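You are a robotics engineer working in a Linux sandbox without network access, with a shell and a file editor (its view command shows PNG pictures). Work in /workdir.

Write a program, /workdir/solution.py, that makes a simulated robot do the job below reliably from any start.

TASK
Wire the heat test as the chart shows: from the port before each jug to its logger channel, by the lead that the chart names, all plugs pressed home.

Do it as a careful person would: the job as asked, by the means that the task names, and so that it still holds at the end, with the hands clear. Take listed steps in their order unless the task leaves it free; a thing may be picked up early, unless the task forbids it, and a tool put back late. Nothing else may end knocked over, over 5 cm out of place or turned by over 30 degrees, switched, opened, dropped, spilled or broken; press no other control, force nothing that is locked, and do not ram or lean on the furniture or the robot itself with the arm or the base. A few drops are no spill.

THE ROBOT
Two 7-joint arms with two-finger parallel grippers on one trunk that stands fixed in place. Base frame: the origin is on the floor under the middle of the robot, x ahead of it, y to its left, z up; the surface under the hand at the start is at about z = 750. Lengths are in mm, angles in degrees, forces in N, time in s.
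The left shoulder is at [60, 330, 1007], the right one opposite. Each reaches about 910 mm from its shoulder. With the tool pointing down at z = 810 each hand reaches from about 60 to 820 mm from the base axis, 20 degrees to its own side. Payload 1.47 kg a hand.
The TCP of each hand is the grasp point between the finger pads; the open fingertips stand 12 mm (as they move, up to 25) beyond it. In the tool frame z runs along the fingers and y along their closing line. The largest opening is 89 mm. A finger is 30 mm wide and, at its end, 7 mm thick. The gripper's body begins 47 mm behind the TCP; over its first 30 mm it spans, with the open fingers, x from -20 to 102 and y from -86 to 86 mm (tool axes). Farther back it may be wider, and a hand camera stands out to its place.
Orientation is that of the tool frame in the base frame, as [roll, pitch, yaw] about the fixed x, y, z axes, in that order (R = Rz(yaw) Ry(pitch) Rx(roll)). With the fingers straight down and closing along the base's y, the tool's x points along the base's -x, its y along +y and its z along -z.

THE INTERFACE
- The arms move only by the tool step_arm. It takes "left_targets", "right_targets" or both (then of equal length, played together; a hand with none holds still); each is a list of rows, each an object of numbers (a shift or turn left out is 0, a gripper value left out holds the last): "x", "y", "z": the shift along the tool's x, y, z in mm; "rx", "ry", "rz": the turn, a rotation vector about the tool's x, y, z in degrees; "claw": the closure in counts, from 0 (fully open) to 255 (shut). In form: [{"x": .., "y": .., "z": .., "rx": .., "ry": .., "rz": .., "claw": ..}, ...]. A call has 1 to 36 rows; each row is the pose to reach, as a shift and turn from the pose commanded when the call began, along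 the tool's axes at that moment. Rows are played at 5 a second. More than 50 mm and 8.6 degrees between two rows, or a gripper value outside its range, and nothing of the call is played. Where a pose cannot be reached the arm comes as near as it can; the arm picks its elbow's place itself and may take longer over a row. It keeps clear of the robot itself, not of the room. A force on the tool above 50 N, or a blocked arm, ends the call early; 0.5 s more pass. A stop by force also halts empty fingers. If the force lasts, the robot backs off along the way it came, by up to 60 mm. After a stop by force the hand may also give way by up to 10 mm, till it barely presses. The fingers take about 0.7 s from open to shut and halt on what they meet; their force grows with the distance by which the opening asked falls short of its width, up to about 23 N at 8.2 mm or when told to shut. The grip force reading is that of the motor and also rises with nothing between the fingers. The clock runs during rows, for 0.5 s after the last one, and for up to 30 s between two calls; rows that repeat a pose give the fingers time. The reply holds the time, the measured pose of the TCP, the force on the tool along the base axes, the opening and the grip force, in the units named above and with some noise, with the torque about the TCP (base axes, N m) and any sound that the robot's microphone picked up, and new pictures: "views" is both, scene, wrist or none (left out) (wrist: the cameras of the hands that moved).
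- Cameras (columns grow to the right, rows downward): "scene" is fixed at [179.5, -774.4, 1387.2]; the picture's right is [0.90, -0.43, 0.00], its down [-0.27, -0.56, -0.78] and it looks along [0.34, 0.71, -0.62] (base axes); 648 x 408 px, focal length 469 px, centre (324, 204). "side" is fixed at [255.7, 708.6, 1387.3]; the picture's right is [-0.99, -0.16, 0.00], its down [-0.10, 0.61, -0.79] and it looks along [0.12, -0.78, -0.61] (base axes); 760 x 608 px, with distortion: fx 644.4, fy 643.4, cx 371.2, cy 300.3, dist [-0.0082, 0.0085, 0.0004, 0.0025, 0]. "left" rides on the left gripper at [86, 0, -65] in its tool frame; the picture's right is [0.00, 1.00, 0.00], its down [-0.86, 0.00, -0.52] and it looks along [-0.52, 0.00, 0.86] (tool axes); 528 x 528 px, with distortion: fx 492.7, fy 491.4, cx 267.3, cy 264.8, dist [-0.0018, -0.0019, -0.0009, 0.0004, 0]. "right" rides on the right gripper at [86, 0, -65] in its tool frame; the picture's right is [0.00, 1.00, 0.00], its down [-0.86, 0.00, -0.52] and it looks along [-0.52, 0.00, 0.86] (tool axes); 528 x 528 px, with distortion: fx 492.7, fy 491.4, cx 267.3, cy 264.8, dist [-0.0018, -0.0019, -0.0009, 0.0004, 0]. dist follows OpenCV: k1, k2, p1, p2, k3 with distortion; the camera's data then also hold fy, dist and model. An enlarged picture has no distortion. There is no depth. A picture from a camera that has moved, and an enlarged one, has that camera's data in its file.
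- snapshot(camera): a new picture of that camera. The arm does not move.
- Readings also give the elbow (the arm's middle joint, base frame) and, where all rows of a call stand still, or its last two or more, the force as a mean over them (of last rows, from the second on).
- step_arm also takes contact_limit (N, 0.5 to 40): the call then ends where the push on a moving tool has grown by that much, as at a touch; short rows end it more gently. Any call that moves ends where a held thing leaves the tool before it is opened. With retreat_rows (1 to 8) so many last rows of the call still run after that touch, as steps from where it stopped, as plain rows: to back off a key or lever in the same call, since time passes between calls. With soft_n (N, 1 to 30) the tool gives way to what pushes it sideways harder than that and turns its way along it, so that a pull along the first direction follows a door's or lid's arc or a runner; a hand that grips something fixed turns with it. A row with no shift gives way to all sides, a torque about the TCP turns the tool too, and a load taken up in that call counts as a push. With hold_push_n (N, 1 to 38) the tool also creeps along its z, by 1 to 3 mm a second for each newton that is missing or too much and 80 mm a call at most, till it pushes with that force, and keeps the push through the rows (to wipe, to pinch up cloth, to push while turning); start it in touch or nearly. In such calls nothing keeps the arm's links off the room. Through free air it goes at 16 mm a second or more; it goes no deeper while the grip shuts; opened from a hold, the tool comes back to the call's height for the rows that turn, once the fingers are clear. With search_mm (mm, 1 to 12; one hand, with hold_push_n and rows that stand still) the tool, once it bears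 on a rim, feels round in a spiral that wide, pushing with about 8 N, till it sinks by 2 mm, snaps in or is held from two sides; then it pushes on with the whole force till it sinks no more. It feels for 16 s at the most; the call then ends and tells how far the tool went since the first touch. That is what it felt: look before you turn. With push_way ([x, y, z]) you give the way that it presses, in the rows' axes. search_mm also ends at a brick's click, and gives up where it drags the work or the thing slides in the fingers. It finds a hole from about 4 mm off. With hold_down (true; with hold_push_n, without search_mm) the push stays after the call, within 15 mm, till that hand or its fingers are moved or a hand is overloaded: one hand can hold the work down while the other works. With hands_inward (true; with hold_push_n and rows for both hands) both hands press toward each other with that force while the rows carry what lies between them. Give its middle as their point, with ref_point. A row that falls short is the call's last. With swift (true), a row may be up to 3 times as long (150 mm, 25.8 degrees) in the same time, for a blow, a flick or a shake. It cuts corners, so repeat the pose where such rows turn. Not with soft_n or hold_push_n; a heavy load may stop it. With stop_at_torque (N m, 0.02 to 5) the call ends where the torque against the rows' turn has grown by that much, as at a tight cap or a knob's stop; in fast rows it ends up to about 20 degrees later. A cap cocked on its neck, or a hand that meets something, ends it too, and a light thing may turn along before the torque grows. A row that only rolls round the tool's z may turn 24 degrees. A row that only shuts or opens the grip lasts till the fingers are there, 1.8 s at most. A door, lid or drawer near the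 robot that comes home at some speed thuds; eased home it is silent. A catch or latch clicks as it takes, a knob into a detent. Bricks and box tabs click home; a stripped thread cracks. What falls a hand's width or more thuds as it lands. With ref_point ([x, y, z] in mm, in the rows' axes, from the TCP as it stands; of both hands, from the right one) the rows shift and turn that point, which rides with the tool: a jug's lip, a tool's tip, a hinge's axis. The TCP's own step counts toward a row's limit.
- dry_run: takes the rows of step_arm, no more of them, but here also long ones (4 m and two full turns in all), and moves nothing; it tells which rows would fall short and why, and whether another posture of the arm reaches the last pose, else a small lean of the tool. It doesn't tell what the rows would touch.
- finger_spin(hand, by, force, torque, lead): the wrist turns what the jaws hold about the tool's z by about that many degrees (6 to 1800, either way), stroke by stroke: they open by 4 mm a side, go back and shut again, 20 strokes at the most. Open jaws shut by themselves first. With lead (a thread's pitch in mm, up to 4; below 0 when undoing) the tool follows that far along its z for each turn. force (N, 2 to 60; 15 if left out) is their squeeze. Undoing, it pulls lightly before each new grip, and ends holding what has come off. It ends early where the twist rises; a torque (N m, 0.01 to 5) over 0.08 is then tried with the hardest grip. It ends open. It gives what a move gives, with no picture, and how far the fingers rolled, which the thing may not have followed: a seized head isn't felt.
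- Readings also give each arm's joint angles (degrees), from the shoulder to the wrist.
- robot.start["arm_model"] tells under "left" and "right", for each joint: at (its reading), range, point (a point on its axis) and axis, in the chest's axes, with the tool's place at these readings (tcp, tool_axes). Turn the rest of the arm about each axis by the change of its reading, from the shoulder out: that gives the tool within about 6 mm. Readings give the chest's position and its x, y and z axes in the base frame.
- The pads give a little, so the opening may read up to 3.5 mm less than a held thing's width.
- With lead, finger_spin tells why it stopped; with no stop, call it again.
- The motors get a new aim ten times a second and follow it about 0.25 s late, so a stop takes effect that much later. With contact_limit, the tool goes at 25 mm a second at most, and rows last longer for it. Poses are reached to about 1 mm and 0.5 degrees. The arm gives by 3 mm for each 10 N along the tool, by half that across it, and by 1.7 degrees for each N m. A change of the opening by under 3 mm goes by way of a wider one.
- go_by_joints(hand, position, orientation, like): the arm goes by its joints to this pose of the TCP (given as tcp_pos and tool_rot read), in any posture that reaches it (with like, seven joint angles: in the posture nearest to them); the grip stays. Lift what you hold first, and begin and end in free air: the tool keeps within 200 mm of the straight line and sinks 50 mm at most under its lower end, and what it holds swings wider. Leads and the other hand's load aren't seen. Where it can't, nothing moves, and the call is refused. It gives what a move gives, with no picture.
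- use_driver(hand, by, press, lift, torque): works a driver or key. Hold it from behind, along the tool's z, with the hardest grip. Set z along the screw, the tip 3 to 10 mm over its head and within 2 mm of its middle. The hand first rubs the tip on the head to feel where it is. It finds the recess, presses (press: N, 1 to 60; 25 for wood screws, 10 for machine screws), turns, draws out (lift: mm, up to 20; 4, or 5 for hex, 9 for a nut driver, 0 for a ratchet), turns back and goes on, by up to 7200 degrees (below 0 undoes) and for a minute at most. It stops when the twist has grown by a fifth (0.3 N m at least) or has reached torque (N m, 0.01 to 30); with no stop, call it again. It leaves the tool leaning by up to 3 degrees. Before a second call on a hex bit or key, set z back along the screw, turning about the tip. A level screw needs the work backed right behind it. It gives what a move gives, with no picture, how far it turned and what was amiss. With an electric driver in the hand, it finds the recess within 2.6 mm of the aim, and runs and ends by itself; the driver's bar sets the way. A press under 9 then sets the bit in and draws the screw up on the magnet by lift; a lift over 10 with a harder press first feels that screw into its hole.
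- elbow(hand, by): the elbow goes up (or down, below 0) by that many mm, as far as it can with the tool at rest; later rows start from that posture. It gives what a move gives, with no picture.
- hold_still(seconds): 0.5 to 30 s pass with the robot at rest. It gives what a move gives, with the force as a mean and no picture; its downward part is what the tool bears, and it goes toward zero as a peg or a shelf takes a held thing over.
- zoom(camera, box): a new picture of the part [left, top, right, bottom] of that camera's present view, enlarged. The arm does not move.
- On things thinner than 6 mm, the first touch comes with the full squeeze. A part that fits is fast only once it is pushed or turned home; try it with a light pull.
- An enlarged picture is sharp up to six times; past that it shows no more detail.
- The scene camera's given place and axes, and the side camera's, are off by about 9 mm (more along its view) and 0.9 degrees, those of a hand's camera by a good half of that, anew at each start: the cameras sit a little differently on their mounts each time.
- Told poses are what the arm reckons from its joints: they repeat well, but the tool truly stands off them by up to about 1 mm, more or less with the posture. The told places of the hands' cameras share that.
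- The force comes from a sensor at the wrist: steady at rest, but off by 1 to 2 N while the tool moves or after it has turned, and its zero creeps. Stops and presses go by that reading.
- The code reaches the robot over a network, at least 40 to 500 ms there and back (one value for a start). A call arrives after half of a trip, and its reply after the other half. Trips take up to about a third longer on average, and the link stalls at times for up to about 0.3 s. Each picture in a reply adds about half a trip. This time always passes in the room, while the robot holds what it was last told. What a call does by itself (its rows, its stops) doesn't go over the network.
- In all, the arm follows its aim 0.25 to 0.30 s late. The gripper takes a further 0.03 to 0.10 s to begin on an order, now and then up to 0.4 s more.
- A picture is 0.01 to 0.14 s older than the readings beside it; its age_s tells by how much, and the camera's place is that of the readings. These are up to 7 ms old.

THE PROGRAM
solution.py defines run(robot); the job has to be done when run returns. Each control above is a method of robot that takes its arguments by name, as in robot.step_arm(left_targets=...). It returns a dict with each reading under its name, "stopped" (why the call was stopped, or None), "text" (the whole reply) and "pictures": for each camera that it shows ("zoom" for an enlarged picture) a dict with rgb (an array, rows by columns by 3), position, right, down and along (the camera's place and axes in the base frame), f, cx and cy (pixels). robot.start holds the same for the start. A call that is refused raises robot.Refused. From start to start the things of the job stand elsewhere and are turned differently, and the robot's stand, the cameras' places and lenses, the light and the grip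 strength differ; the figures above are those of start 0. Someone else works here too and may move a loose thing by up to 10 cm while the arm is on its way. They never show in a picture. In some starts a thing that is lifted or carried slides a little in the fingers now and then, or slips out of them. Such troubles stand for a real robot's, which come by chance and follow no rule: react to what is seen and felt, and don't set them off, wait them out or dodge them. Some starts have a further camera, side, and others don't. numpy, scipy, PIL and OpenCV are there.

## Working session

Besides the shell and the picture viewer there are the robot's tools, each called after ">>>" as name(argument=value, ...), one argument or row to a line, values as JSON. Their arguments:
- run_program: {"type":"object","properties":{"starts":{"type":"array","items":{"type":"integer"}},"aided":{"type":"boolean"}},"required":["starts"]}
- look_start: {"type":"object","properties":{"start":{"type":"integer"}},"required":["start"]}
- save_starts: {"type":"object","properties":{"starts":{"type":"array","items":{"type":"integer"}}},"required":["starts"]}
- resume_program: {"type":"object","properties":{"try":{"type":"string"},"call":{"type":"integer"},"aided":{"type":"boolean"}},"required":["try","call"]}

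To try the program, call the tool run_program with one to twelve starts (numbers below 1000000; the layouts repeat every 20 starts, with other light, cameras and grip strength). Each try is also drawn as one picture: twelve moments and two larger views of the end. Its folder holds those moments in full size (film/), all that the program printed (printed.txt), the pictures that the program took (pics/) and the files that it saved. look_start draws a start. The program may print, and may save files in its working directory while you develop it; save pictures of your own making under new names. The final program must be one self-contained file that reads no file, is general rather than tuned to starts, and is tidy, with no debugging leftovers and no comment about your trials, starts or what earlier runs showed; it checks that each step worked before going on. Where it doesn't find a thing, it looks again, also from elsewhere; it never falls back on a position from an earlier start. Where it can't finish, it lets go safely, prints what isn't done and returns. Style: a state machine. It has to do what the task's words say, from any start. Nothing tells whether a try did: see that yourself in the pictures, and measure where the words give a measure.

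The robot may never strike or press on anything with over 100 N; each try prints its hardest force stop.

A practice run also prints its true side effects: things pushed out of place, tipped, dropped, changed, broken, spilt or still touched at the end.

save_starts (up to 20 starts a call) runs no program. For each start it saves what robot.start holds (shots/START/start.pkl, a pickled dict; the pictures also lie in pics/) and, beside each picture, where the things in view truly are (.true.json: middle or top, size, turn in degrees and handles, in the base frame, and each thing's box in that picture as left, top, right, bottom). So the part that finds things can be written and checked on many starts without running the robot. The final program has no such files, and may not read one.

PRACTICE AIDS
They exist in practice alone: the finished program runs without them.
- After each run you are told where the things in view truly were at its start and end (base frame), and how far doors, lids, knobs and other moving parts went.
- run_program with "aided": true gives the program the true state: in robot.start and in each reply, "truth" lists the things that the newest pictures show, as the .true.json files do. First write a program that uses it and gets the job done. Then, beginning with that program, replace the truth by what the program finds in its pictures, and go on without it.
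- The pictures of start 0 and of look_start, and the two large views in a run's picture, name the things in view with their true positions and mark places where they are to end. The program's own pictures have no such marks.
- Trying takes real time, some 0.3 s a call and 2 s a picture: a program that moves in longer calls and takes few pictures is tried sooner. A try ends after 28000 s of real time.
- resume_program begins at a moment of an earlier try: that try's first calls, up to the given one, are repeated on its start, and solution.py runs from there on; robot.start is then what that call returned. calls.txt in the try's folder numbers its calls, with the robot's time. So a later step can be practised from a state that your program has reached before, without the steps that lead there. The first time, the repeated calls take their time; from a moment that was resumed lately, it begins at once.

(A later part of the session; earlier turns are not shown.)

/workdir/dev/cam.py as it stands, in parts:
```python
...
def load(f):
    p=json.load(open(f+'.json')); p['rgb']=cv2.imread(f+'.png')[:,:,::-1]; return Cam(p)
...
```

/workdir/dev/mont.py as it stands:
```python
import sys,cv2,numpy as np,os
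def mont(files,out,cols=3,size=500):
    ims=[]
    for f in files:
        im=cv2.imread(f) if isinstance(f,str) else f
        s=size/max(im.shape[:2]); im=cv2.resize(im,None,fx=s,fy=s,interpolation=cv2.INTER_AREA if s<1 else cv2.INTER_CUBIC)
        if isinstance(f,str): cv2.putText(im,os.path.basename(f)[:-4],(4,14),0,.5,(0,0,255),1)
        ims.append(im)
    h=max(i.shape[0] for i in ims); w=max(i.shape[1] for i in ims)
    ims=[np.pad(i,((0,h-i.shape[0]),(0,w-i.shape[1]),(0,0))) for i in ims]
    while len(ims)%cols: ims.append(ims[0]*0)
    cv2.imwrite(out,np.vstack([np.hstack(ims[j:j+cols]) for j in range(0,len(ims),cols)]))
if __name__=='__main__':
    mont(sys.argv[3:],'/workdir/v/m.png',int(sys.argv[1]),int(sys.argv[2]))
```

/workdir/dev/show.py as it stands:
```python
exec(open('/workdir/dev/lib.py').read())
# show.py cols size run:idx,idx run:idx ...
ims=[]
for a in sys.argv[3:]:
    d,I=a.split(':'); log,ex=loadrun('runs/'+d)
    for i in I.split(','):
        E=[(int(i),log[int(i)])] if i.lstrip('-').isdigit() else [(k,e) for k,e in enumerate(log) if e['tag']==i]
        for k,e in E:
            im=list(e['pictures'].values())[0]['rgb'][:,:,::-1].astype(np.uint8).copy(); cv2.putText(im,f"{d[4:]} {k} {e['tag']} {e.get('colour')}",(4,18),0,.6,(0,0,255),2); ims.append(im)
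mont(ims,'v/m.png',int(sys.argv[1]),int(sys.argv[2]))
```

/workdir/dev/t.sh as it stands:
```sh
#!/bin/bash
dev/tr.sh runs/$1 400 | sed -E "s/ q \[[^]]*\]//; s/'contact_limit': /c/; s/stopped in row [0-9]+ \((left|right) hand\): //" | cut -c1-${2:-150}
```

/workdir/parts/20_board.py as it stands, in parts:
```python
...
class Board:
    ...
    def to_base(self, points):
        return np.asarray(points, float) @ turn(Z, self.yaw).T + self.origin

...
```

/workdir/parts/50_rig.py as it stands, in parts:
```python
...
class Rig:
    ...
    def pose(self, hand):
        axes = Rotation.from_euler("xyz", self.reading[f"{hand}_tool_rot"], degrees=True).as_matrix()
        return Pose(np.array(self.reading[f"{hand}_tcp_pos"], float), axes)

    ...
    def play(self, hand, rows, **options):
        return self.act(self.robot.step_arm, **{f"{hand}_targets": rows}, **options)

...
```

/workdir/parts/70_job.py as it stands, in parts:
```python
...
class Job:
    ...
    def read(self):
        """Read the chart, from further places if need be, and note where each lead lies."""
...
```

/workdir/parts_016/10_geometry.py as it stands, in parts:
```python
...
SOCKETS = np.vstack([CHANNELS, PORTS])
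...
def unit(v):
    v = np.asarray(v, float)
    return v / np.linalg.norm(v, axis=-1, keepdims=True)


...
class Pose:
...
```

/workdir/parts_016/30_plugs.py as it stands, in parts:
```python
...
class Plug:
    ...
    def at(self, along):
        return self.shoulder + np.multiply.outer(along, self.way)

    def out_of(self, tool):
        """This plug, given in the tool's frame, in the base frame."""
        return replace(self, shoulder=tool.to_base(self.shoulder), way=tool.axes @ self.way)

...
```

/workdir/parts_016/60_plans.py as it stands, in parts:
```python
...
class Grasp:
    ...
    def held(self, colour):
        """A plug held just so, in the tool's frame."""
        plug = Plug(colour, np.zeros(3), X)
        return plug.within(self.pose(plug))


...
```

>>> run_program(
  starts=[0,3,5,9],
  aided=true,
)

```text
start 0: the program ran to its end; ended at 1090 s after 665 calls; force stops 0; side effects: none; picture: runs/018_start0/film.png
truly, at the start (base frame, mm): yellow lead middle [246.0, -57.0, 753.0]; yellow plug middle [233.0, 228.0, 757.0], turned 3.0 degrees; yellow plug middle [254.0, -342.0, 757.0], turned -178.0 degrees; white lead middle [291.0, -81.0, 753.0]; white plug middle [286.0, 204.0, 757.0], turned 1.0 degrees; white plug middle [292.0, -366.0, 757.0], turned -180.0 degrees; orange lead middle [332.0, -62.0, 753.0]; orange plug middle [330.0, 223.0, 757.0], turned 1.0 degrees; orange plug middle [330.0, -347.0, 757.0], turned 179.0 degrees; purple lead middle [375.0, 1.0, 753.0]; purple plug middle [371.0, 286.0, 757.0], turned 1.0 degrees; purple plug middle [374.0, -284.0, 757.0], turned 180.0 degrees
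truly, at the end (base frame, mm): yellow lead middle [510.0, 47.0, 815.0]; yellow plug middle [439.0, 205.0, 793.0], turned -22.0 degrees; yellow plug middle [467.0, -25.0, 809.0], turned -172.0 degrees; white lead middle [443.0, -39.0, 824.0]; white plug middle [439.0, 95.0, 793.0], turned -78.0 degrees; white plug middle [467.0, -115.0, 809.0], turned 144.0 degrees; orange lead middle [441.0, -113.0, 821.0]; orange plug middle [467.0, 5.0, 809.0], turned -4.0 degrees; orange plug middle [439.0, -235.0, 793.0], turned -156.0 degrees; purple lead middle [468.0, -211.0, 815.0]; purple plug middle [467.0, -85.0, 809.0], turned -94.0 degrees; purple plug middle [439.0, -345.0, 793.0], turned -156.0 degrees; grey spacer middle [520.0, 740.0, 772.0], turned -90.0 degrees; brass guide bush middle [540.0, 610.0, 763.0], turned -90.0 degrees; brass guide bush middle [600.0, 610.0, 763.0], turned -90.0 degrees; grey spacer middle [595.0, 740.0, 772.0], turned -90.0 degrees
DROP lift purple 9
DROP carry purple 9
DROP carry white 7
survey read choose 
purple close_in plan aim pinch lift lay_down choose 
purple close_in plan aim pinch lift lay_down choose 
purple close_in plan aim pinch lift carry align back_off choose 
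purple close_in plan aim pinch lift lay_down choose 
purple OK; orange OK; orange OK; white close_in plan aim pinch lift carry align back_off choose 
white close_in plan aim pinch lift lay_down choose 
white OK; white OK; yellow OK; yellow OK; purple close_in plan aim pinch drag back_off choose 
purple close_in plan aim pinch drag back_off choose 
purple close_in plan aim pinch drag back_off choose 
purple close_in plan aim pinch drag back_off choose 
purple close_in plan aim pinch lift lay_down choose 
purple close_in plan aim pinch lift carry align enter press release verify regrip press release verify withdraw choose inspect finish | t 1089.9 calls 665 pics 104 {'rip': 4, 'thud': 2, 'snap': 8} 0.8/1.07 -0.1/1.17 0.6/1.14 -0.2/0.98 0.1/0.84 0.7/1.18 0.5/1.13 4.1/0.85 0.6/0.91

start 3: the program ran to its end; ended at 932 s after 685 calls; force stops 0; side effects: none; picture: runs/018_start3/film.png
truly, at the start (base frame, mm): yellow lead middle [348.0, -87.0, 753.0]; yellow plug middle [352.0, 198.0, 757.0], turned -1.0 degrees; yellow plug middle [338.0, -372.0, 757.0], turned 178.0 degrees; white lead middle [389.0, -149.0, 753.0]; white plug middle [391.0, 136.0, 757.0], turned 0.0 degrees; white plug middle [383.0, -434.0, 757.0], turned 179.0 degrees; orange lead middle [434.0, -103.0, 753.0]; orange plug middle [438.0, 182.0, 757.0], turned -1.0 degrees; orange plug middle [426.0, -388.0, 757.0], turned 178.0 degrees; purple lead middle [470.0, -173.0, 753.0]; purple plug middle [472.0, 112.0, 757.0], turned 0.0 degrees; purple plug middle [463.0, -458.0, 757.0], turned 179.0 degrees; wiring chart middle [887.0, -9.0, 926.0], turned -82.0 degrees
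truly, at the end (base frame, mm): yellow lead middle [537.0, 11.0, 821.0]; yellow plug middle [539.0, 155.0, 793.0], turned -23.0 degrees; yellow plug middle [567.0, -75.0, 809.0], turned -175.0 degrees; white lead middle [546.0, -111.0, 826.0]; white plug middle [539.0, 45.0, 793.0], turned -24.0 degrees; white plug middle [567.0, -165.0, 809.0], turned 168.0 degrees; orange lead middle [521.0, -175.0, 840.0]; orange plug middle [567.0, -45.0, 809.0], turned 14.0 degrees; orange plug middle [539.0, -285.0, 793.0], turned -84.0 degrees; purple lead middle [512.0, -252.0, 826.0]; purple plug middle [567.0, -135.0, 809.0], turned -49.0 degrees; purple plug middle [539.0, -395.0, 793.0], turned 25.0 degrees; brass guide bush middle [640.0, 560.0, 763.0], turned -90.0 degrees
DROP carry purple 9
DROP carry purple 9
DROP carry orange 8
survey read choose 
purple close_in plan aim pinch lift carry align back_off choose 
purple close_in plan aim pinch lift lay_down choose 
purple close_in plan aim pinch lift carry align back_off choose 
purple close_in plan aim pinch lift lay_down choose 
purple close_in plan aim pinch lift lay_down choose 
orange close_in plan aim pinch lift carry align back_off choose 
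orange close_in plan aim pinch lift lay_down choose 
orange close_in plan aim pinch lift carry align enter align enter press release verify withdraw choose 
orange OK; white OK; white OK; yellow OK; yellow close_in plan aim pinch lift carry align enter align enter press release verify withdraw choose 
purple close_in plan aim pinch lift lay_down choose 
purple close_in plan aim pinch lift carry align enter align enter press release verify withdraw choose 
purple close_in plan aim pinch drag back_off choose 
purple close_in plan aim pinch lift lay_down choose 
purple close_in plan aim pinch lift carry align enter align enter press release verify regrip release verify regrip press release verify regrip press release verify regrip press release verify withdraw choose inspect finish | t 932.1 calls 685 pics 102 {'rip': 3, 'thud': 2, 'snap': 8} -0.6/1.16 -0.5/1.14 0.8/1.03 -0.6/0.93 1.1/1.18 -0.6/1.14 -0.5/1.12 3.3/0.84 3.7/0.81 4.5/0.82 3.9/0.83 0.7/0.84

start 5: the program ran to its end; ended at 576 s after 373 calls; force stops 1, the hardest at 50 N; side effects: none; picture: runs/018_start5/film.png
truly, at the start (base frame, mm): yellow lead middle [322.0, 109.0, 753.0]; yellow plug middle [381.0, 387.0, 757.0], turned -11.0 degrees; yellow plug middle [259.0, -169.0, 757.0], turned 172.0 degrees; white lead middle [285.0, -11.0, 753.0]; white plug middle [271.0, 272.0, 757.0], turned 3.0 degrees; white plug middle [291.0, -293.0, 757.0], turned 175.0 degrees; orange lead middle [336.0, 7.0, 753.0]; orange plug middle [324.0, 289.0, 757.0], turned 5.0 degrees; orange plug middle [331.0, -278.0, 757.0], turned 180.0 degrees; purple lead middle [384.0, -15.0, 753.0]; purple plug middle [375.0, 270.0, 757.0], turned 2.0 degrees; purple plug middle [388.0, -300.0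, 757.0], turned -179.0 degrees; wiring chart middle [821.0, 76.0, 926.0], turned -97.0 degrees
truly, at the end (base frame, mm): yellow lead middle [461.0, 112.0, 826.0]; yellow plug middle [439.0, 255.0, 793.0], turned -23.0 degrees; yellow plug middle [467.0, 25.0, 809.0], turned 167.0 degrees; white lead middle [447.0, -11.0, 831.0]; white plug middle [439.0, 145.0, 794.0], turned -22.0 degrees; white plug middle [467.0, -65.0, 809.0], turned 167.0 degrees; orange lead middle [436.0, -48.0, 820.0]; orange plug middle [467.0, 55.0, 809.0], turned 13.0 degrees; orange plug middle [439.0, -185.0, 793.0], turned -159.0 degrees; purple lead middle [467.0, -149.0, 821.0]; purple plug middle [467.0, -35.0, 809.0], turned -5.0 degrees; purple plug middle [439.0, -295.0, 793.0], turned -157.0 degrees; brass guide bush middle [540.0, 660.0, 763.0], turned -90.0 degrees; grey spacer middle [520.0, 790.0, 772.0], turned -90.0 degrees; brass guide bush middle [600.0, 660.0, 763.0], turned -90.0 degrees; grey spacer middle [595.0, 790.0, 772.0], turned -90.0 degrees
survey read choose 
purple OK; purple OK; orange OK; orange OK; yellow OK; yellow OK; white OK; white OK inspect finish | t 576.2 calls 373 pics 60 {'rip': 4, 'snap': 8} -0.0/1.11 -0.0/1.11 0.5/1.10 0.2/1.15 0.1/1.18 0.8/1.10 0.6/0.78 0.6/1.03

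start 9: the program ran to its end; ended at 789 s after 579 calls; force stops 0; side effects: none; picture: runs/018_start9/film.png
truly, at the start (base frame, mm): yellow lead middle [242.0, 76.0, 753.0]; yellow plug middle [240.0, 361.0, 757.0], turned 0.0 degrees; yellow plug middle [239.0, -209.0, 757.0], turned 179.0 degrees; white lead middle [272.0, -23.0, 753.0]; white plug middle [276.0, 262.0, 757.0], turned -1.0 degrees; white plug middle [263.0, -308.0, 757.0], turned 178.0 degrees; orange lead middle [316.0, 43.0, 753.0]; orange plug middle [311.0, 328.0, 757.0], turned 1.0 degrees; orange plug middle [316.0, -242.0, 757.0], turned 180.0 degrees; purple lead middle [381.0, 85.0, 753.0]; purple plug middle [380.0, 370.0, 757.0], turned 0.0 degrees; purple plug middle [378.0, -200.0, 757.0], turned 179.0 degrees
truly, at the end (base frame, mm): yellow lead middle [430.0, 159.0, 824.0]; yellow plug middle [439.0, 305.0, 793.0], turned -25.0 degrees; yellow plug middle [467.0, 75.0, 809.0], turned -131.0 degrees; white lead middle [429.0, 61.0, 817.0]; white plug middle [439.0, 195.0, 793.0], turned -23.0 degrees; white plug middle [467.0, -15.0, 809.0], turned -177.0 degrees; orange lead middle [456.0, 31.0, 831.0]; orange plug middle [467.0, 105.0, 809.0], turned 47.0 degrees; orange plug middle [439.0, -135.0, 793.0], turned -156.0 degrees; purple lead middle [461.0, -98.0, 824.0]; purple plug middle [467.0, 15.0, 809.0], turned -5.0 degrees; purple plug middle [439.0, -245.0, 793.0], turned -155.0 degrees; brass guide bush middle [540.0, 710.0, 763.0], turned -90.0 degrees; grey spacer middle [520.0, 840.0, 772.0], turned -90.0 degrees; brass guide bush middle [600.0, 710.0, 763.0], turned -90.0 degrees; grey spacer middle [595.0, 840.0, 772.0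], turned -90.0 degrees
DROP carry orange 0
DROP lift white 4
DROP carry yellow 1
survey read choose 
purple close_in plan aim pinch lift lay_down choose 
purple OK; purple OK; orange close_in plan aim pinch lift carry align enter align enter press release verify withdraw choose 
orange close_in plan aim pinch lift carry align back_off choose 
orange close_in plan aim pinch lift lay_down choose 
orange close_in plan aim pinch lift lay_down choose 
orange OK; white OK; white close_in plan aim pinch lift carry align back_off choose 
white close_in plan aim pinch lift carry align enter align enter press release verify withdraw choose 
yellow OK; yellow close_in plan aim pinch lift carry align back_off choose 
yellow close_in plan aim pinch lift carry align enter press release verify regrip press release verify withdraw choose inspect finish | t 788.5 calls 579 pics 85 {'rip': 4, 'snap': 8} -0.3/1.14 0.3/1.16 -0.6/1.15 -0.6/1.14 -0.5/0.86 -0.4/0.92 0.4/1.22 11.1/1.10 0.0/1.14
```

```bash
cd /workdir && grep -n -B12 -A6 -i 'above\|overload\|50 N' runs/018_start5/trace.txt | sed -E "s/ q \[[^]]*\]//; s/'contact_limit': /c/; s/step_arm //" | cut -c1-330 | head -40
python - <<'E'
import re
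for d in('018_start3','018_start9'):
    B=open('/workdir/runs/'+d+'/trace.txt').read().split('== ')
    for i,b in enumerate(B):
        if b.startswith('enter') and B[i+1].startswith('align'):
            print(d)
            for k in(i-1,i,i+1,i+2):
                for l in B[k].splitlines():
                    if 'fit' in l or 'mouth' in l or "'contact_limit': 11" in l or 'zoom' in l: print('   ',re.sub(r" q \[.*?\] e \[.*?\]|\{.*?\}|times.*own",'',l)[:150])
E
```

```text
245-137 dry_run right {'right_targets': 11} every row is in reach pic 25
246-138 right {'right_targets': 19} t 213.7 [421.1, -195.8, 875.3] [179.7, 45.2, -148.0] F [0.3, 0.0, -0.2] w 14.8 e [-0.01, 0.03, 0.01] 
247-== align orange right 8 
248-139 go_by_joints left {} t 216.2 [312.2, 17.2, 1035.6] [-179.9, 23.7, 122.3] F [0.0, 0.2, 0.0] w 88.4 e [-0.03, -0.01, -0.01] 
249-140 left {'left_targets': 2} t 217.4 [312.6, 17.5, 1035.7] [-179.8, 23.7, 122.2] F [-0.2, 0.1, -0.1] w 88.4 e [-0.02, -0.02, 0.01] 
250-141 zoom left {'box': [176, 176, 352, 352]} 2.99 times; it has an f, cx and cy of its own pic 25
251-142 go_by_joints left {} t 220.2 [363.3, 651.4, 1052.1] [179.9, -21.2, 120.0] F [-0.2, 0.2, 0.0] w 88.4 e [-0.03, -0.02, -0.01] 
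252-143 snapshot right {} taken pic 26
253-     fit orange [ -28.5 -165.1   93.8] head -165 tilt 0.7 s 0.87 moved [-0.2 -0.6  2.5] err [-0.4 -0.1  0.2] tilt 1
254-     mouth [-0.5 -0.1 -0.8] held [-10.1  -0.5  18.9] 44.2
255-== enter orange right 8 
256-144 right {'right_targets': 5, c6} t 222.4 [420.4, -196.6, 854.5] [-179.6, 45.8, -147.5] F [-0.2, 0.1, -0.2] w 14.8 e [-0.02, -0.02, -0.01] 
257:145 right {'right_targets': 10, c11} t 225.3 [421.4, -195.6, 843.5] [179.7, 45.6, -148.4] F [-0.1, 0.3, -0.4] w 14.8 e [-0.03, -0.03, -0.04] ['stops so far: 1, the hardest at 50 N', 'stopped in row 10 (right hand): the force on the tool passed its limit at 50 N (the readings are from after the stop); the commanded pose is no
258-== press orange right 8 
259:146 right {'right_targets': 4} t 226.9 [421.6, -195.5, 839.9] [179.7, 45.7, -148.4] F [0.2, 0.0, -0.2] w 14.8 e [0.0, 0.02, 0.0] ['stops so far: 1, the hardest at 50 N']
260:147 right {'right_targets': 4} t 228.6 [421.5, -195.7, 837.1] [179.6, 45.8, -148.5] F [-1.7, -0.4, 4.0] w 14.8 e [0.02, 0.03, 0.01] ['stops so far: 1, the hardest at 50 N']
261:148 right {'right_targets': 4} t 230.2 [421.4, -195.5, 832.5] [179.7, 45.8, -148.5] F [-0.9, -0.1, 2.7] w 14.8 e [-0.01, 0.04, -0.03] ['stops so far: 1, the hardest at 50 N']
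262:149 right {'right_targets': 4} t 231.8 [421.5, -195.6, 830.1] [179.7, 46.4, -148.4] F [-2.2, -0.4, 7.8] w 14.8 e [0.12, -0.08, 0.01] ['stops so far: 1, the hardest at 50 N']
263:150 right {'right_targets': 4} t 233.4 [421.5, -195.4, 828.8] [-180.0, 46.7, -148.3] F [-2.7, -1.4, 12.8] w 14.8 e [0.06, -0.15, -0.03] ['stops so far: 1, the hardest at 50 N']
264:151 right {'right_targets': 4} t 234.9 [421.3, -195.5, 824.1] [-180.0, 46.8, -148.3] F [-0.3, -1.4, 10.3] w 14.8 e [0.07, -0.19, -0.03] ['stops so far: 1, the hardest at 50 N']
265:152 right {'right_targets': 4} t 236.6 [421.6, -195.6, 820.2] [179.7, 46.8, -148.4] F [-1.9, 0.4, 10.4] w 14.8 e [0.14, -0.12, 0.02] ['heard: snap', 'stops so far: 1, the hardest at 50 N']
266:153 right {'right_targets': 4} t 238.2 [421.2, -195.6, 818.8] [179.9, 46.9, -148.3] F [-1.2, -1.3, 10.8] w 14.8 e [0.14, -0.23, 0.0] ['stops so far: 1, the hardest at 50 N']
267:154 right {'right_targets': 4} t 239.8 [421.2, -195.6, 818.9] [179.9, 46.7, -148.4] F [0.9, -0.5, 6.1] w 14.8 e [0.08, -0.21, -0.01] ['stops so far: 1, the hardest at 50 N']
268-== release orange right 8 
269:155 right {'right_targets': 1} t 241.5 [421.2, -195.7, 818.8] [179.9, 46.8, -148.4] F [0.1, 0.1, 0.1] w 20.8 e [-0.01, 0.02, -0.01] ['stops so far: 1, the hardest at 50 N']
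270:156 right {'right_targets': 4} t 243.0 [392.1, -212.4, 857.6] [180.0, 45.4, -148.4] F [0.0, 0.1, -0.1] w 20.8 e [0.01, -0.01, -0.02] ['stops so far: 1, the hardest at 50 N']
271-== verify orange right 8 
272-157 snapshot right {} taken pic 27
273-     fit orange [ -28.9 -165.6   38.7] head -90 tilt 0.0 s 1.1 moved [-0.3 -0.5 -2.5] err [-0.8 -0.6  1.1] tilt 1
274-== withdraw orange right 8 
275:158 right {'right_targets': 6} t 245.5 [394.0, -213.0, 968.8] [179.9, 45.3, -148.0] F [0.3, 0.0, -0.6] w 20.8 e [0.03, -0.03, -0.01] ['heard: rip', 'stops so far: 1, the hardest at 50 N']
276-159 dry_run right {'right_targets': 4} every row is in reach pic 28
277:160 right {'right_targets': 7} t 248.1 [256.9, -147.9, 1168.8] [-179.9, -0.8, -139.8] F [0.0, 0.1, -0.2] w 88.4 e [-0.02, 0.01, 0.0] ['stops so far: 1, the hardest at 50 N']
278-== choose orange right 8 
279-== find orange right None 
280:161 go_by_joints right {} t 250.3 [362.4, -651.7, 1051.3] [179.5, -21.1, -119.8] F [-0.3, 0.2, -0.7] w 88.4 e [-0.05, -0.02, 0.02] ['stops so far: 1, the hardest at 50 N']
281:162 go_by_joints left {} t 252.3 [306.6, 219.1, 1050.1] [-179.9, -31.1, 90.0] F [-0.3, 0.3, 0.1] w 88.4 e [-0.05, -0.01, -0.01] ['stops so far: 1, the hardest at 50 N']
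282-163 dry_run left {'left_targets': 1} every row is in reach pic 28
283:164 left {'left_targets': 2} t 253.7 [306.6, 220.3, 1051.1] [-179.9, -31.2, 89.9] F [-0.3, 0.4, -0.1] w 88.4 e [-0.04, -0.03, -0.01] ['stops so far: 1, the hardest at 50 N']
284-165 snapshot left {} taken pic 28
018_start3
    218 zoom left  2.99  pic 34
         fit orange [ -27.9 -164.7   90.3] head 152 tilt 1.9 s 0.83 moved [-1.4 -0.8  0.6] err [ 0.9 -0.4 -1.2] tilt 1
         mouth [ 0.  -0.3 -0.3] held [-9.  -0.5 19.6] 44.0
    222 step_arm right  t 294.5 [522.9, -295.0, 849.0] [-178.1, 46.3, -146.2] F [0.1, -0.3, -0.1] w 14.9 ["stopped in row 10 (right hand): the force on th
    227 zoom left  2.99  pic 36
         fit orange [ -26.9 -166.1   89.4] head -132 tilt 2.5 s 0.82 moved [-1.1 -0.4  0. ] err [ 0.8  0.5 -1.1] tilt 3
         mouth [ 0.1 -0.1  0.1] held [-8.8 -0.1 19.4] 41.9
    231 step_arm right  t 308.5 [521.7, -294.4, 841.4] [-178.4, 48.0, -146.5] F [-0.7, -0.3, -0.1] w 14.9 
018_start3
    436 zoom left  2.99  pic 66
         fit yellow [ -0.6  45.5 106.5] head -87 tilt 0.9 s 0.8 moved [-1.9 -1.1  0.5] err [ 0.3  0.1 -1. ] tilt 1
         mouth [ 0.2 -0.1  0.3] held [-8.2  0.4 19.2] 44.4
    440 step_arm right  t 589.2 [550.9, -84.9, 864.0] [179.0, 46.1, -148.3] F [-0.8, -0.2, 2.7] w 14.9 
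    445 zoom left  2.99  pic 68
         fit yellow [  2.6  44.9 106.7] head -136 tilt 2.9 s 0.79 moved [ 0. -0. -0.] err [ 0.6  0.5 -0.8] tilt 2
         mouth [ 0.2 -0.1  0.2] held [-9.   0.5 20.1] 41.6
    449 step_arm right  t 601.6 [549.2, -86.2, 858.5] [178.5, 48.5, -149.2] F [-0.5, -0.3, -0.2] w 14.9 
018_start3
    507 zoom left  2.99  pic 77
         fit purple [ -26.9 -274.3   90. ] head 151 tilt 1.5 s 0.73 moved [-1.   0.6 -0.3] err [ 1.2  0.1 -1.4] tilt 2
         mouth [-0.  -0.1 -0.2] held [-7.6  0.4 19.7] 44.4
    511 step_arm right  t 683.3 [523.9, -404.8, 849.7] [-178.2, 46.0, -146.5] F [0.1, 0.0, 0.0] w 14.9 ["stopped in row 9 (right hand): the force on the t
    516 zoom left  2.99  pic 79
         fit purple [ -27.  -275.5   89.9] head -148 tilt 2.6 s 0.68 moved [-0.7 -0.8  0.1] err [ 1.2  0.  -0.6] tilt 2
         mouth [ 0.  -0.1 -0. ] held [-7.6 -0.  19.6] 42.0
    520 step_arm right  t 697.3 [524.0, -405.5, 849.4] [-177.5, 48.1, -145.7] F [-0.4, 0.3, -0.2] w 14.9 ["stopped in row 10 (right hand): the force on th
    523 step_arm right  t 701.3 [521.6, -405.2, 843.0] [-177.8, 48.0, -145.9] F [0.7, 2.6, 0.8] w 14.9 
018_start3
    603 zoom right  2.99  pic 91
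         fit purple [ -1.2 -17.3 104.2] head 170 tilt 3.4 s 0.68 moved [-0.3 -1.2 -2.2] err [ 0.2 -0.9 -0.3] tilt 4
         mouth [-0.2 -0.6  0.3] held [-8.5 -0.6 23.9] 42.2
    607 step_arm left  t 811.9 [547.6, -124.2, 867.1] [178.7, 48.4, 147.2] F [-1.3, 0.6, 6.9] w 15.2 
    612 zoom right  2.99  pic 93
         fit purple [ -2.3 -15.5 107.8] head -122 tilt 1.3 s 0.68 moved [-1.   0.8  0.1] err [-0.2 -0.9  0.3] tilt 2
         mouth [-0.4 -0.8  0.2] held [-7.8  0.2 23. ] 42.0
    616 step_arm left  t 823.4 [547.5, -124.0, 861.0] [175.5, 47.7, 145.0] F [0.9, 1.1, 0.1] w 14.9 
018_start9
    163 zoom left  2.99  pic 28
         fit orange [ -26.7 -163.8   90.6] head -120 tilt 1.9 s 0.87 moved [-0.6 -0.4 -1. ] err [0.7 0.7 0.3] tilt 0
         mouth [0.1 0.  0.1] held [-8.3  0.3 21.3] 43.2
    167 step_arm right  t 232.5 [422.3, -145.4, 850.1] [179.0, 46.9, -148.7] F [0.3, -0.1, -0.1] w 14.8 ["stopped in row 9 (right hand): the force on the 
    172 zoom left  2.99  pic 30
         fit orange [ -27.7 -164.1   91.5] head -147 tilt 2.9 s 0.87 moved [-1.1 -0.8  0. ] err [0.9 0.3 0.2] tilt 2
         mouth [ 0.1 -0.1  0.2] held [-8.3  0.2 21.2] 40.2
    176 step_arm right  t 244.7 [421.0, -146.4, 843.5] [178.9, 49.7, -148.9] F [0.3, -0.5, -0.1] w 14.8 
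018_start9
    400 zoom left  2.99  pic 60
         fit white [  0.3 -44.3 105.9] head -147 tilt 1.1 s 0.59 moved [-0.8 -1.  -1.2] err [-0.4  0.1 -0.4] tilt 1
         mouth [-0.1  0.5  0.2] held [-7.9 -0.5 20.7] 43.7
    404 step_arm right  t 547.9 [450.2, -23.8, 866.2] [-179.9, 46.9, -147.7] F [0.0, -0.6, 0.9] w 14.8 ["stopped in row 10 (right hand): the force on the 
    409 zoom left  2.99  pic 62
         fit white [  0.2 -43.1 108.8] head -150 tilt 1.8 s 0.62 moved [-0.9 -0.3 -0.1] err [ 0.5  0.3 -0.5] tilt 1
         mouth [0.1 0.3 0.4] held [-7.8 -0.4 20.6] 42.0
    413 step_arm right  t 560.4 [449.9, -24.2, 864.8] [-179.0, 48.6, -147.0] F [-1.1, -0.8, 10.1] w 14.8 
    416 step_arm right  t 564.9 [447.9, -26.1, 859.9] [-179.7, 48.4, -147.9] F [1.1, 0.7, 0.2] w 14.8 
```

```bash
cd /workdir && cat > dev/rip.py <<'E'
import re,glob,sys
for d in sorted(sum((glob.glob('runs/'+a+'*') for a in sys.argv[1:]),[])):
    B=open(d+'/trace.txt').read().split('== ')
    out=[];pk=[]
    for b in B[1:]:
        for l in b.splitlines():
            m=re.search(r"heard: ([^']*)",l)
            if m and 'rip' in m[1] and not b.startswith('survey'): out.append(b.splitlines()[0].strip()+' z'+re.search(r't [\d.]+ \[.*?, .*?, (.*?)\]',l)[1])
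        if b.startswith('enter'): pk.append(b.count("'contact_limit': 11"))
    print(d[5:],''.join(map(str,pk)),out)
E
python dev/rip.py 010 011 016 017 018
```

```text
010_start1 211312111 ['press orange right 8 z840.7']
010_start14 111113211 ['find orange right None z1052.3']
010_start7 11111111 ['pinch purple right 9 z778.6']
010_start8 11121111 []
011_start1 221112 ['press orange right 8 z822.5']
011_start11 11111112 ['press orange right 8 z837.8']
011_start15 21111111 ['release orange right 8 z1169.2']
011_start17 11111111 ['find orange right None z1050.2']
011_start18 1111111 ['press orange right 8 z837.1']
011_start19 11111111 ['release orange right 8 z820.4']
016_start1 11111111 ['find orange right None z1051.6']
016_start10 11111211 ['press orange right 8 z833.0']
016_start13 1111111 ['press orange right 8 z840.6']
016_start16 11111111 ['press orange right 8 z830.7']
016_start18 11111111 ['release orange right 8 z817.7']
016_start2 1132111111 ['press orange right 8 z816.4']
016_start4 11111111 ['press orange right 8 z818.3']
016_start6 11111111 ['find orange right None z1052.4']
017_start11 11111111 ['press orange right 8 z842.1']
017_start13 11111111 []
017_start2 11111111 ['press orange right 8 z820.1']
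018_start0 11111111 ['press orange right 8 z817.9']
018_start3 111111111211 ['find orange right None z1030.1']
018_start5 11111111 ['withdraw orange right 8 z968.8']
018_start9 1111111211 ['withdraw orange right 8 z971.4']
```

```bash
cd /workdir && cat > dev/poke.py <<'E'
exec(open('/workdir/dev/lib.py').read())
for d in sorted(sum((glob.glob('runs/'+a+'*') for a in sys.argv[1:]),[])):
    log,ex=pickle.load(open(d+'/log.pkl','rb')); board=Board(*ex['board'])
    B=open(d+'/trace.txt').read().split('== ')
    for i,b in enumerate(B):
        if not b.startswith('enter'): continue
        _,col,hand,k=b.split()[:4]; k=int(k)
        mouth=board.to_base(SOCKETS[k]+[float(x) for x in re.search(r'mouth \[(.*?)\]',B[i-1])[1].split()])
        L=[l for l in b.splitlines() if 'step_arm' in l]
        n=int(L[0].split()[0]); held=Plug(*next(e for e in log if e['n']>n)['held'])
        prev=[e for e in log if e['n']<n][-1]
        out=[]
        for j,l in enumerate(L):
            if 'contact_limit' not in l: continue
            m=re.search(r't [\d.]+ (\[.*?\]) (\[.*?\])',l); pose=Pose(np.array(eval(m[1])),Rotation.from_euler('xyz',eval(m[2]),degrees=True).as_matrix())
            hinge=pose.axes[:,1]; ahead=unit(np.cross(hinge,Z)); off=held.out_of(pose).at(30.)-mouth
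            out.append('(%4.1f %4.1f %4.1f)%s'%(off@ahead,off@hinge,off[2],'' if "limit': 6" in l else ' ok' if off[2]<-5.5 else ' MISS'))
        f=re.findall(r'tilt (\S+) s .*tilt (\S+)',B[i-1])[0]
        print(d[5:],col[:3],hand[0],k,f,*out)
E
python dev/poke.py 018 017
```

```text
017_start11 pur r 9 ('1.2', '0') ( 0.2 -0.8  4.8) (-0.4  0.3 -7.9) ok
017_start11 pur l 3 ('1.1', '2') (-0.4  0.7  5.5) (-0.6 -0.4 -8.0) ok
017_start11 ora r 8 ('0.5', '1') (-0.4  0.2  5.1) (-0.1 -0.0 -8.6) ok
017_start11 ora l 0 ('1.3', '1') ( 0.1  0.3  5.1) ( 0.2 -0.2 -8.4) ok
017_start11 yel l 6 ('0.2', '4') ( 0.5  0.2  4.9) (-0.2 -0.1 -7.6) ok
017_start11 yel r 1 ('0.1', '7') (-0.1 -0.4  4.8) ( 0.1 -0.8 -7.6) ok
017_start11 whi l 7 ('0.3', '1') ( 0.2  0.6  5.2) ( 0.6  0.2 -7.9) ok
017_start11 whi r 4 ('1.1', '1') ( 0.1  0.2  5.6) (-0.2  0.1 -8.2) ok
017_start13 pur r 9 ('0.4', '1') ( 0.0 -0.2  4.9) ( 0.1 -0.9 -7.6) ok
017_start13 pur l 3 ('0.8', '1') ( 0.1  0.2  4.7) (-0.0 -0.7 -8.4) ok
017_start13 ora r 8 ('0.2', '1') (-0.2  0.5  5.0) ( 0.7 -0.4 -8.2) ok
017_start13 ora l 0 ('0.9', '1') (-0.9  0.9  5.4) ( 0.1 -1.0 -8.3) ok
017_start13 whi l 7 ('0.3', '1') (-0.3 -0.1  4.9) ( 0.5 -0.1 -9.0) ok
017_start13 whi r 4 ('1.2', '1') (-0.3  0.1  4.9) (-0.0 -0.5 -8.5) ok
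017_start13 yel l 6 ('0.5', '1') (-0.6  0.8  4.8) ( 1.4 -0.8 -6.8) ok
017_start13 yel r 1 ('1.4', '1') (-0.3 -0.7  4.7) ( 0.2 -0.2 -7.5) ok
017_start2 pur r 9 ('0.5', '4') (-0.6 -0.3  5.2) ( 1.3  0.7 -8.0) ok
017_start2 pur l 3 ('0.4', '0') ( 0.0 -0.6  4.6) (-0.3  0.3 -8.4) ok
017_start2 ora r 8 ('0.7', '1') ( 0.1 -0.3  4.7) ( 0.4  0.2 -8.4) ok
017_start2 ora l 0 ('0.4', '1') ( 0.1  0.5  5.3) ( 0.5  0.1 -8.1) ok
017_start2 whi l 7 ('0.4', '1') ( 0.3  0.3  5.8) ( 0.2 -0.0 -8.8) ok
017_start2 whi r 4 ('0.5', '0') (-0.1 -0.6  5.2) ( 0.2  0.8 -7.2) ok
017_start2 yel l 6 ('0.5', '1') ( 0.9  0.3  5.1) (-0.5  0.2 -8.2) ok
017_start2 yel r 1 ('0.1', '1') (-0.2  0.6  5.4) ( 0.4  0.6 -8.0) ok
018_start0 pur r 9 ('3.7', '6') ( 0.4 -0.5  4.5) (-0.6  0.3 -7.0) ok
018_start0 ora r 8 ('5.9', '5') (-0.3 -0.5  5.1) (-0.4  0.5 -8.6) ok
018_start0 ora l 0 ('1.4', '1') ( 0.2  0.6  5.2) (-0.3 -0.3 -7.7) ok
018_start0 whi l 7 ('0.4', '0') (-0.3  0.2  4.2) ( 0.3 -0.0 -7.4) ok
018_start0 whi r 4 ('4.0', '4') ( 0.2 -1.1  3.7) (-0.2  0.6 -7.3) ok
018_start0 yel l 6 ('5.0', '5') (-0.8 -0.9  4.9) ( 0.4 -0.2 -8.4) ok
018_start0 yel r 1 ('0.5', '1') (-0.3 -0.3  5.1) ( 0.1  0.4 -7.6) ok
018_start0 pur l 3 ('4.3', '2') (-0.2  0.7  5.5) (-0.1 -0.5 -8.8) ok
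018_start3 ora r 8 ('1.9', '1') ( 0.3 -0.4  5.2) ( 1.1 -0.1 -1.2) MISS
018_start3 ora r 8 ('2.5', '3') ( 0.1 -1.0  5.3) (-0.2  1.3 -8.6) ok
018_start3 ora l 0 ('1.7', '1') ( 0.3 -1.2  4.7) ( 0.0  0.5 -7.6) ok
018_start3 whi l 7 ('1.1', '1') (-0.9  0.4  4.4) ( 0.2  0.5 -7.8) ok
018_start3 whi r 4 ('2.2', '1') ( 0.5 -0.2  5.4) ( 0.3  0.2 -8.4) ok
018_start3 yel l 6 ('1.1', '1') ( 0.1  0.3  5.0) ( 0.1  0.0 -8.3) ok
018_start3 yel r 1 ('0.9', '1') (-0.1 -0.0  4.8) ( 0.8  0.5 -3.2) MISS
018_start3 yel r 1 ('2.9', '2') (-0.3  0.6  4.5) (-0.2  0.2 -7.8) ok
018_start3 pur r 9 ('1.5', '2') ( 0.0 -0.4  4.7) ( 0.8  0.5 -1.8) MISS
018_start3 pur r 9 ('2.6', '2') ( 0.5 -0.2  5.4) ( 0.6 -0.7 -1.6) MISS (-2.6 -0.3  4.7) (-1.4  1.2 -8.0) ok
018_start3 pur l 3 ('3.4', '4') ( 0.2  1.3  4.7) ( 2.0 -1.9 -2.2) MISS
018_start3 pur l 3 ('1.3', '2') ( 0.4  0.5  5.1) (-0.2 -0.1 -8.4) ok
018_start5 pur r 9 ('5.8', '5') ( 0.3 -0.6  5.4) ( 0.7  0.2 -7.7) ok
018_start5 pur l 3 ('6.2', '4') (-0.3  0.0  5.4) ( 0.0  0.1 -8.9) ok
018_start5 ora r 8 ('0.7', '1') (-0.9 -0.7  4.9) ( 0.3 -0.0 -6.2) ok
018_start5 ora l 0 ('4.0', '3') ( 0.3  0.7  4.9) (-0.4 -1.0 -8.1) ok
018_start5 yel l 6 ('1.9', '1') ( 1.0  0.1  5.5) (-0.3 -0.1 -8.0) ok
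018_start5 yel r 1 ('1.2', '0') ( 0.1 -0.3  4.8) ( 0.3 -0.2 -7.6) ok
018_start5 whi l 7 ('2.2', '1') (-0.0  0.5  5.1) (-0.1 -0.0 -7.6) ok
018_start5 whi r 4 ('1.4', '1') (-0.7 -0.4  5.1) (-0.1  0.5 -8.5) ok
018_start9 pur r 9 ('3.0', '2') ( 0.4 -0.7  5.5) (-0.4  0.9 -7.9) ok
018_start9 pur l 3 ('2.2', '1') (-0.9  0.5  4.8) ( 0.0 -0.5 -7.5) ok
018_start9 ora r 8 ('1.9', '0') (-1.0 -0.4  4.8) ( 1.2  0.4 -2.1) MISS
018_start9 ora r 8 ('2.9', '2') (-0.7 -0.5  4.9) (-0.3  0.1 -7.8) ok
018_start9 ora l 0 ('1.3', '1') (-0.5  1.4  4.7) ( 0.1 -0.6 -7.8) ok
018_start9 whi l 7 ('1.4', '1') ( 0.3  0.9  4.9) (-0.1 -0.1 -8.4) ok
018_start9 whi r 4 ('1.1', '1') (-0.9 -0.6  4.7) ( 1.7  0.5 -2.0) MISS
018_start9 whi r 4 ('1.8', '1') (-0.1 -0.6  4.6) ( 1.2  0.3 -3.1) MISS (-2.8  0.1  5.6) (-1.8  0.1 -8.1) ok
018_start9 yel l 6 ('1.3', '1') (-0.7 -0.7  5.3) ( 0.7  0.2 -7.9) ok
018_start9 yel l 1 ('2.4', '1') ( 0.3  1.5  5.6) (-0.4 -0.6 -8.2) ok
```

```bash
cd /workdir && python - <<'E'
import pickle
log,ex=pickle.load(open('runs/018_start9/log.pkl','rb'))
for i in (28,29):
  for t in log[i]['truth']: print(i,t)
E
```

```text
28 {'name': 'yellow lead', 'centre': [242.0, 76.0, 753.0], 'corners': [[240.0, 328.0, 757.0], [239.0, -176.0, 757.0], [239.0, -176.0, 757.0], [240.0, 328.0, 757.0]], 'top_z': 757.0}
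28 {'name': 'yellow plug', 'centre': [240.0, 361.0, 757.0], 'size': [15.0, 15.0, 70.0], 'yaw': 0.0, 'tilt': 90, 'foot_top_z': [749.0, 766.0]}
28 {'name': 'yellow plug', 'centre': [239.0, -209.0, 757.0], 'size': [15.0, 15.0, 70.0], 'yaw': 179.0, 'tilt': 90, 'foot_top_z': [749.0, 766.0]}
28 {'name': 'white lead', 'centre': [272.0, -23.0, 753.0], 'corners': [[275.0, 229.0, 757.0], [264.0, -275.0, 757.0], [264.0, -275.0, 757.0], [275.0, 229.0, 757.0]], 'top_z': 757.0}
28 {'name': 'white plug', 'centre': [276.0, 262.0, 757.0], 'size': [15.0, 15.0, 70.0], 'yaw': -1.0, 'tilt': 90, 'foot_top_z': [749.0, 766.0]}
28 {'name': 'white plug', 'centre': [263.0, -308.0, 757.0], 'size': [15.0, 15.0, 70.0], 'yaw': 178.0, 'tilt': 90, 'foot_top_z': [749.0, 766.0]}
28 {'name': 'orange lead', 'centre': [398.0, 66.0, 812.0], 'corners': [[318.0, 287.0, 757.0], [441.0, -134.0, 878.0], [441.0, -134.0, 878.0], [318.0, 287.0, 757.0]], 'top_z': 905.0}
28 {'name': 'orange plug', 'centre': [310.0, 319.0, 758.0], 'size': [15.0, 15.0, 70.0], 'yaw': 14.0, 'tilt': 90, 'foot_top_z': [747.0, 768.0]}
28 {'name': 'orange plug', 'centre': [440.0, -134.0, 845.0], 'size': [15.0, 15.0, 70.0], 'yaw': -154.0, 'tilt': 0, 'foot_top_z': [810.0, 880.0]}
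28 {'name': 'purple lead', 'centre': [461.0, -96.0, 827.0], 'corners': [[439.0, -245.0, 826.0], [439.0, -245.0, 826.0], [489.0, -1.0, 889.0], [467.0, 15.0, 842.0]], 'top_z': 890.0}
28 {'name': 'purple plug', 'centre': [467.0, 15.0, 809.0], 'size': [15.0, 15.0, 70.0], 'yaw': -5.0, 'tilt': 0, 'foot_top_z': [774.0, 844.0]}
28 {'name': 'purple plug', 'centre': [439.0, -245.0, 793.0], 'size': [15.0, 15.0, 70.0], 'yaw': -155.0, 'tilt': 0, 'foot_top_z': [758.0, 828.0]}
28 {'name': 'wiring chart', 'centre': [826.0, 40.0, 926.0], 'size': [420.0, 218.0, 352.0], 'yaw': -90.0, 'tilt': 0, 'foot_top_z': [750.0, 1102.0]}
29 {'name': 'yellow lead', 'centre': [242.0, 76.0, 753.0], 'corners': [[240.0, 328.0, 757.0], [239.0, -176.0, 757.0], [239.0, -176.0, 757.0], [240.0, 328.0, 757.0]], 'top_z': 757.0}
29 {'name': 'yellow plug', 'centre': [240.0, 361.0, 757.0], 'size': [15.0, 15.0, 70.0], 'yaw': 0.0, 'tilt': 90, 'foot_top_z': [749.0, 766.0]}
29 {'name': 'yellow plug', 'centre': [239.0, -209.0, 757.0], 'size': [15.0, 15.0, 70.0], 'yaw': 179.0, 'tilt': 90, 'foot_top_z': [749.0, 766.0]}
29 {'name': 'white lead', 'centre': [272.0, -23.0, 753.0], 'corners': [[275.0, 229.0, 757.0], [264.0, -275.0, 757.0], [264.0, -275.0, 757.0], [275.0, 229.0, 757.0]], 'top_z': 757.0}
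29 {'name': 'white plug', 'centre': [276.0, 262.0, 757.0], 'size': [15.0, 15.0, 70.0], 'yaw': -1.0, 'tilt': 90, 'foot_top_z': [749.0, 766.0]}
29 {'name': 'white plug', 'centre': [263.0, -308.0, 757.0], 'size': [15.0, 15.0, 70.0], 'yaw': 178.0, 'tilt': 90, 'foot_top_z': [749.0, 766.0]}
29 {'name': 'orange lead', 'centre': [398.0, 66.0, 811.0], 'corners': [[318.0, 287.0, 757.0], [441.0, -134.0, 878.0], [441.0, -134.0, 878.0], [318.0, 287.0, 757.0]], 'top_z': 904.0}
29 {'name': 'orange plug', 'centre': [310.0, 319.0, 758.0], 'size': [15.0, 15.0, 70.0], 'yaw': 14.0, 'tilt': 90, 'foot_top_z': [747.0, 768.0]}
29 {'name': 'orange plug', 'centre': [440.0, -134.0, 845.0], 'size': [15.0, 15.0, 70.0], 'yaw': -154.0, 'tilt': 0, 'foot_top_z': [810.0, 880.0]}
29 {'name': 'purple lead', 'centre': [461.0, -96.0, 827.0], 'corners': [[439.0, -245.0, 826.0], [439.0, -245.0, 826.0], [489.0, -1.0, 889.0], [467.0, 15.0, 842.0]], 'top_z': 890.0}
29 {'name': 'purple plug', 'centre': [467.0, 15.0, 809.0], 'size': [15.0, 15.0, 70.0], 'yaw': -5.0, 'tilt': 0, 'foot_top_z': [774.0, 844.0]}
29 {'name': 'purple plug', 'centre': [439.0, -245.0, 793.0], 'size': [15.0, 15.0, 70.0], 'yaw': -155.0, 'tilt': 0, 'foot_top_z': [758.0, 828.0]}
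29 {'name': 'brass guide bush', 'centre': [540.0, 710.0, 763.0], 'size': [24.0, 24.0, 26.0], 'yaw': -90.0, 'tilt': 0, 'foot_top_z': [750.0, 776.0]}
29 {'name': 'grey spacer', 'centre': [520.0, 840.0, 772.0], 'size': [25.0, 25.0, 45.0], 'yaw': -90.0, 'tilt': 0, 'foot_top_z': [750.0, 795.0]}
29 {'name': 'brass guide bush', 'centre': [600.0, 710.0, 763.0], 'size': [24.0, 24.0, 26.0], 'yaw': -90.0, 'tilt': 0, 'foot_top_z': [750.0, 776.0]}
29 {'name': 'grey spacer', 'centre': [595.0, 840.0, 772.0], 'size': [25.0, 25.0, 45.0], 'yaw': -90.0, 'tilt': 0, 'foot_top_z': [750.0, 795.0]}
```

```bash
cd /workdir && python dev/show.py 4 450 018_start5:6,7,25,26 017_start13:25,26,27 018_start5:27
```

```text
(no output)
```

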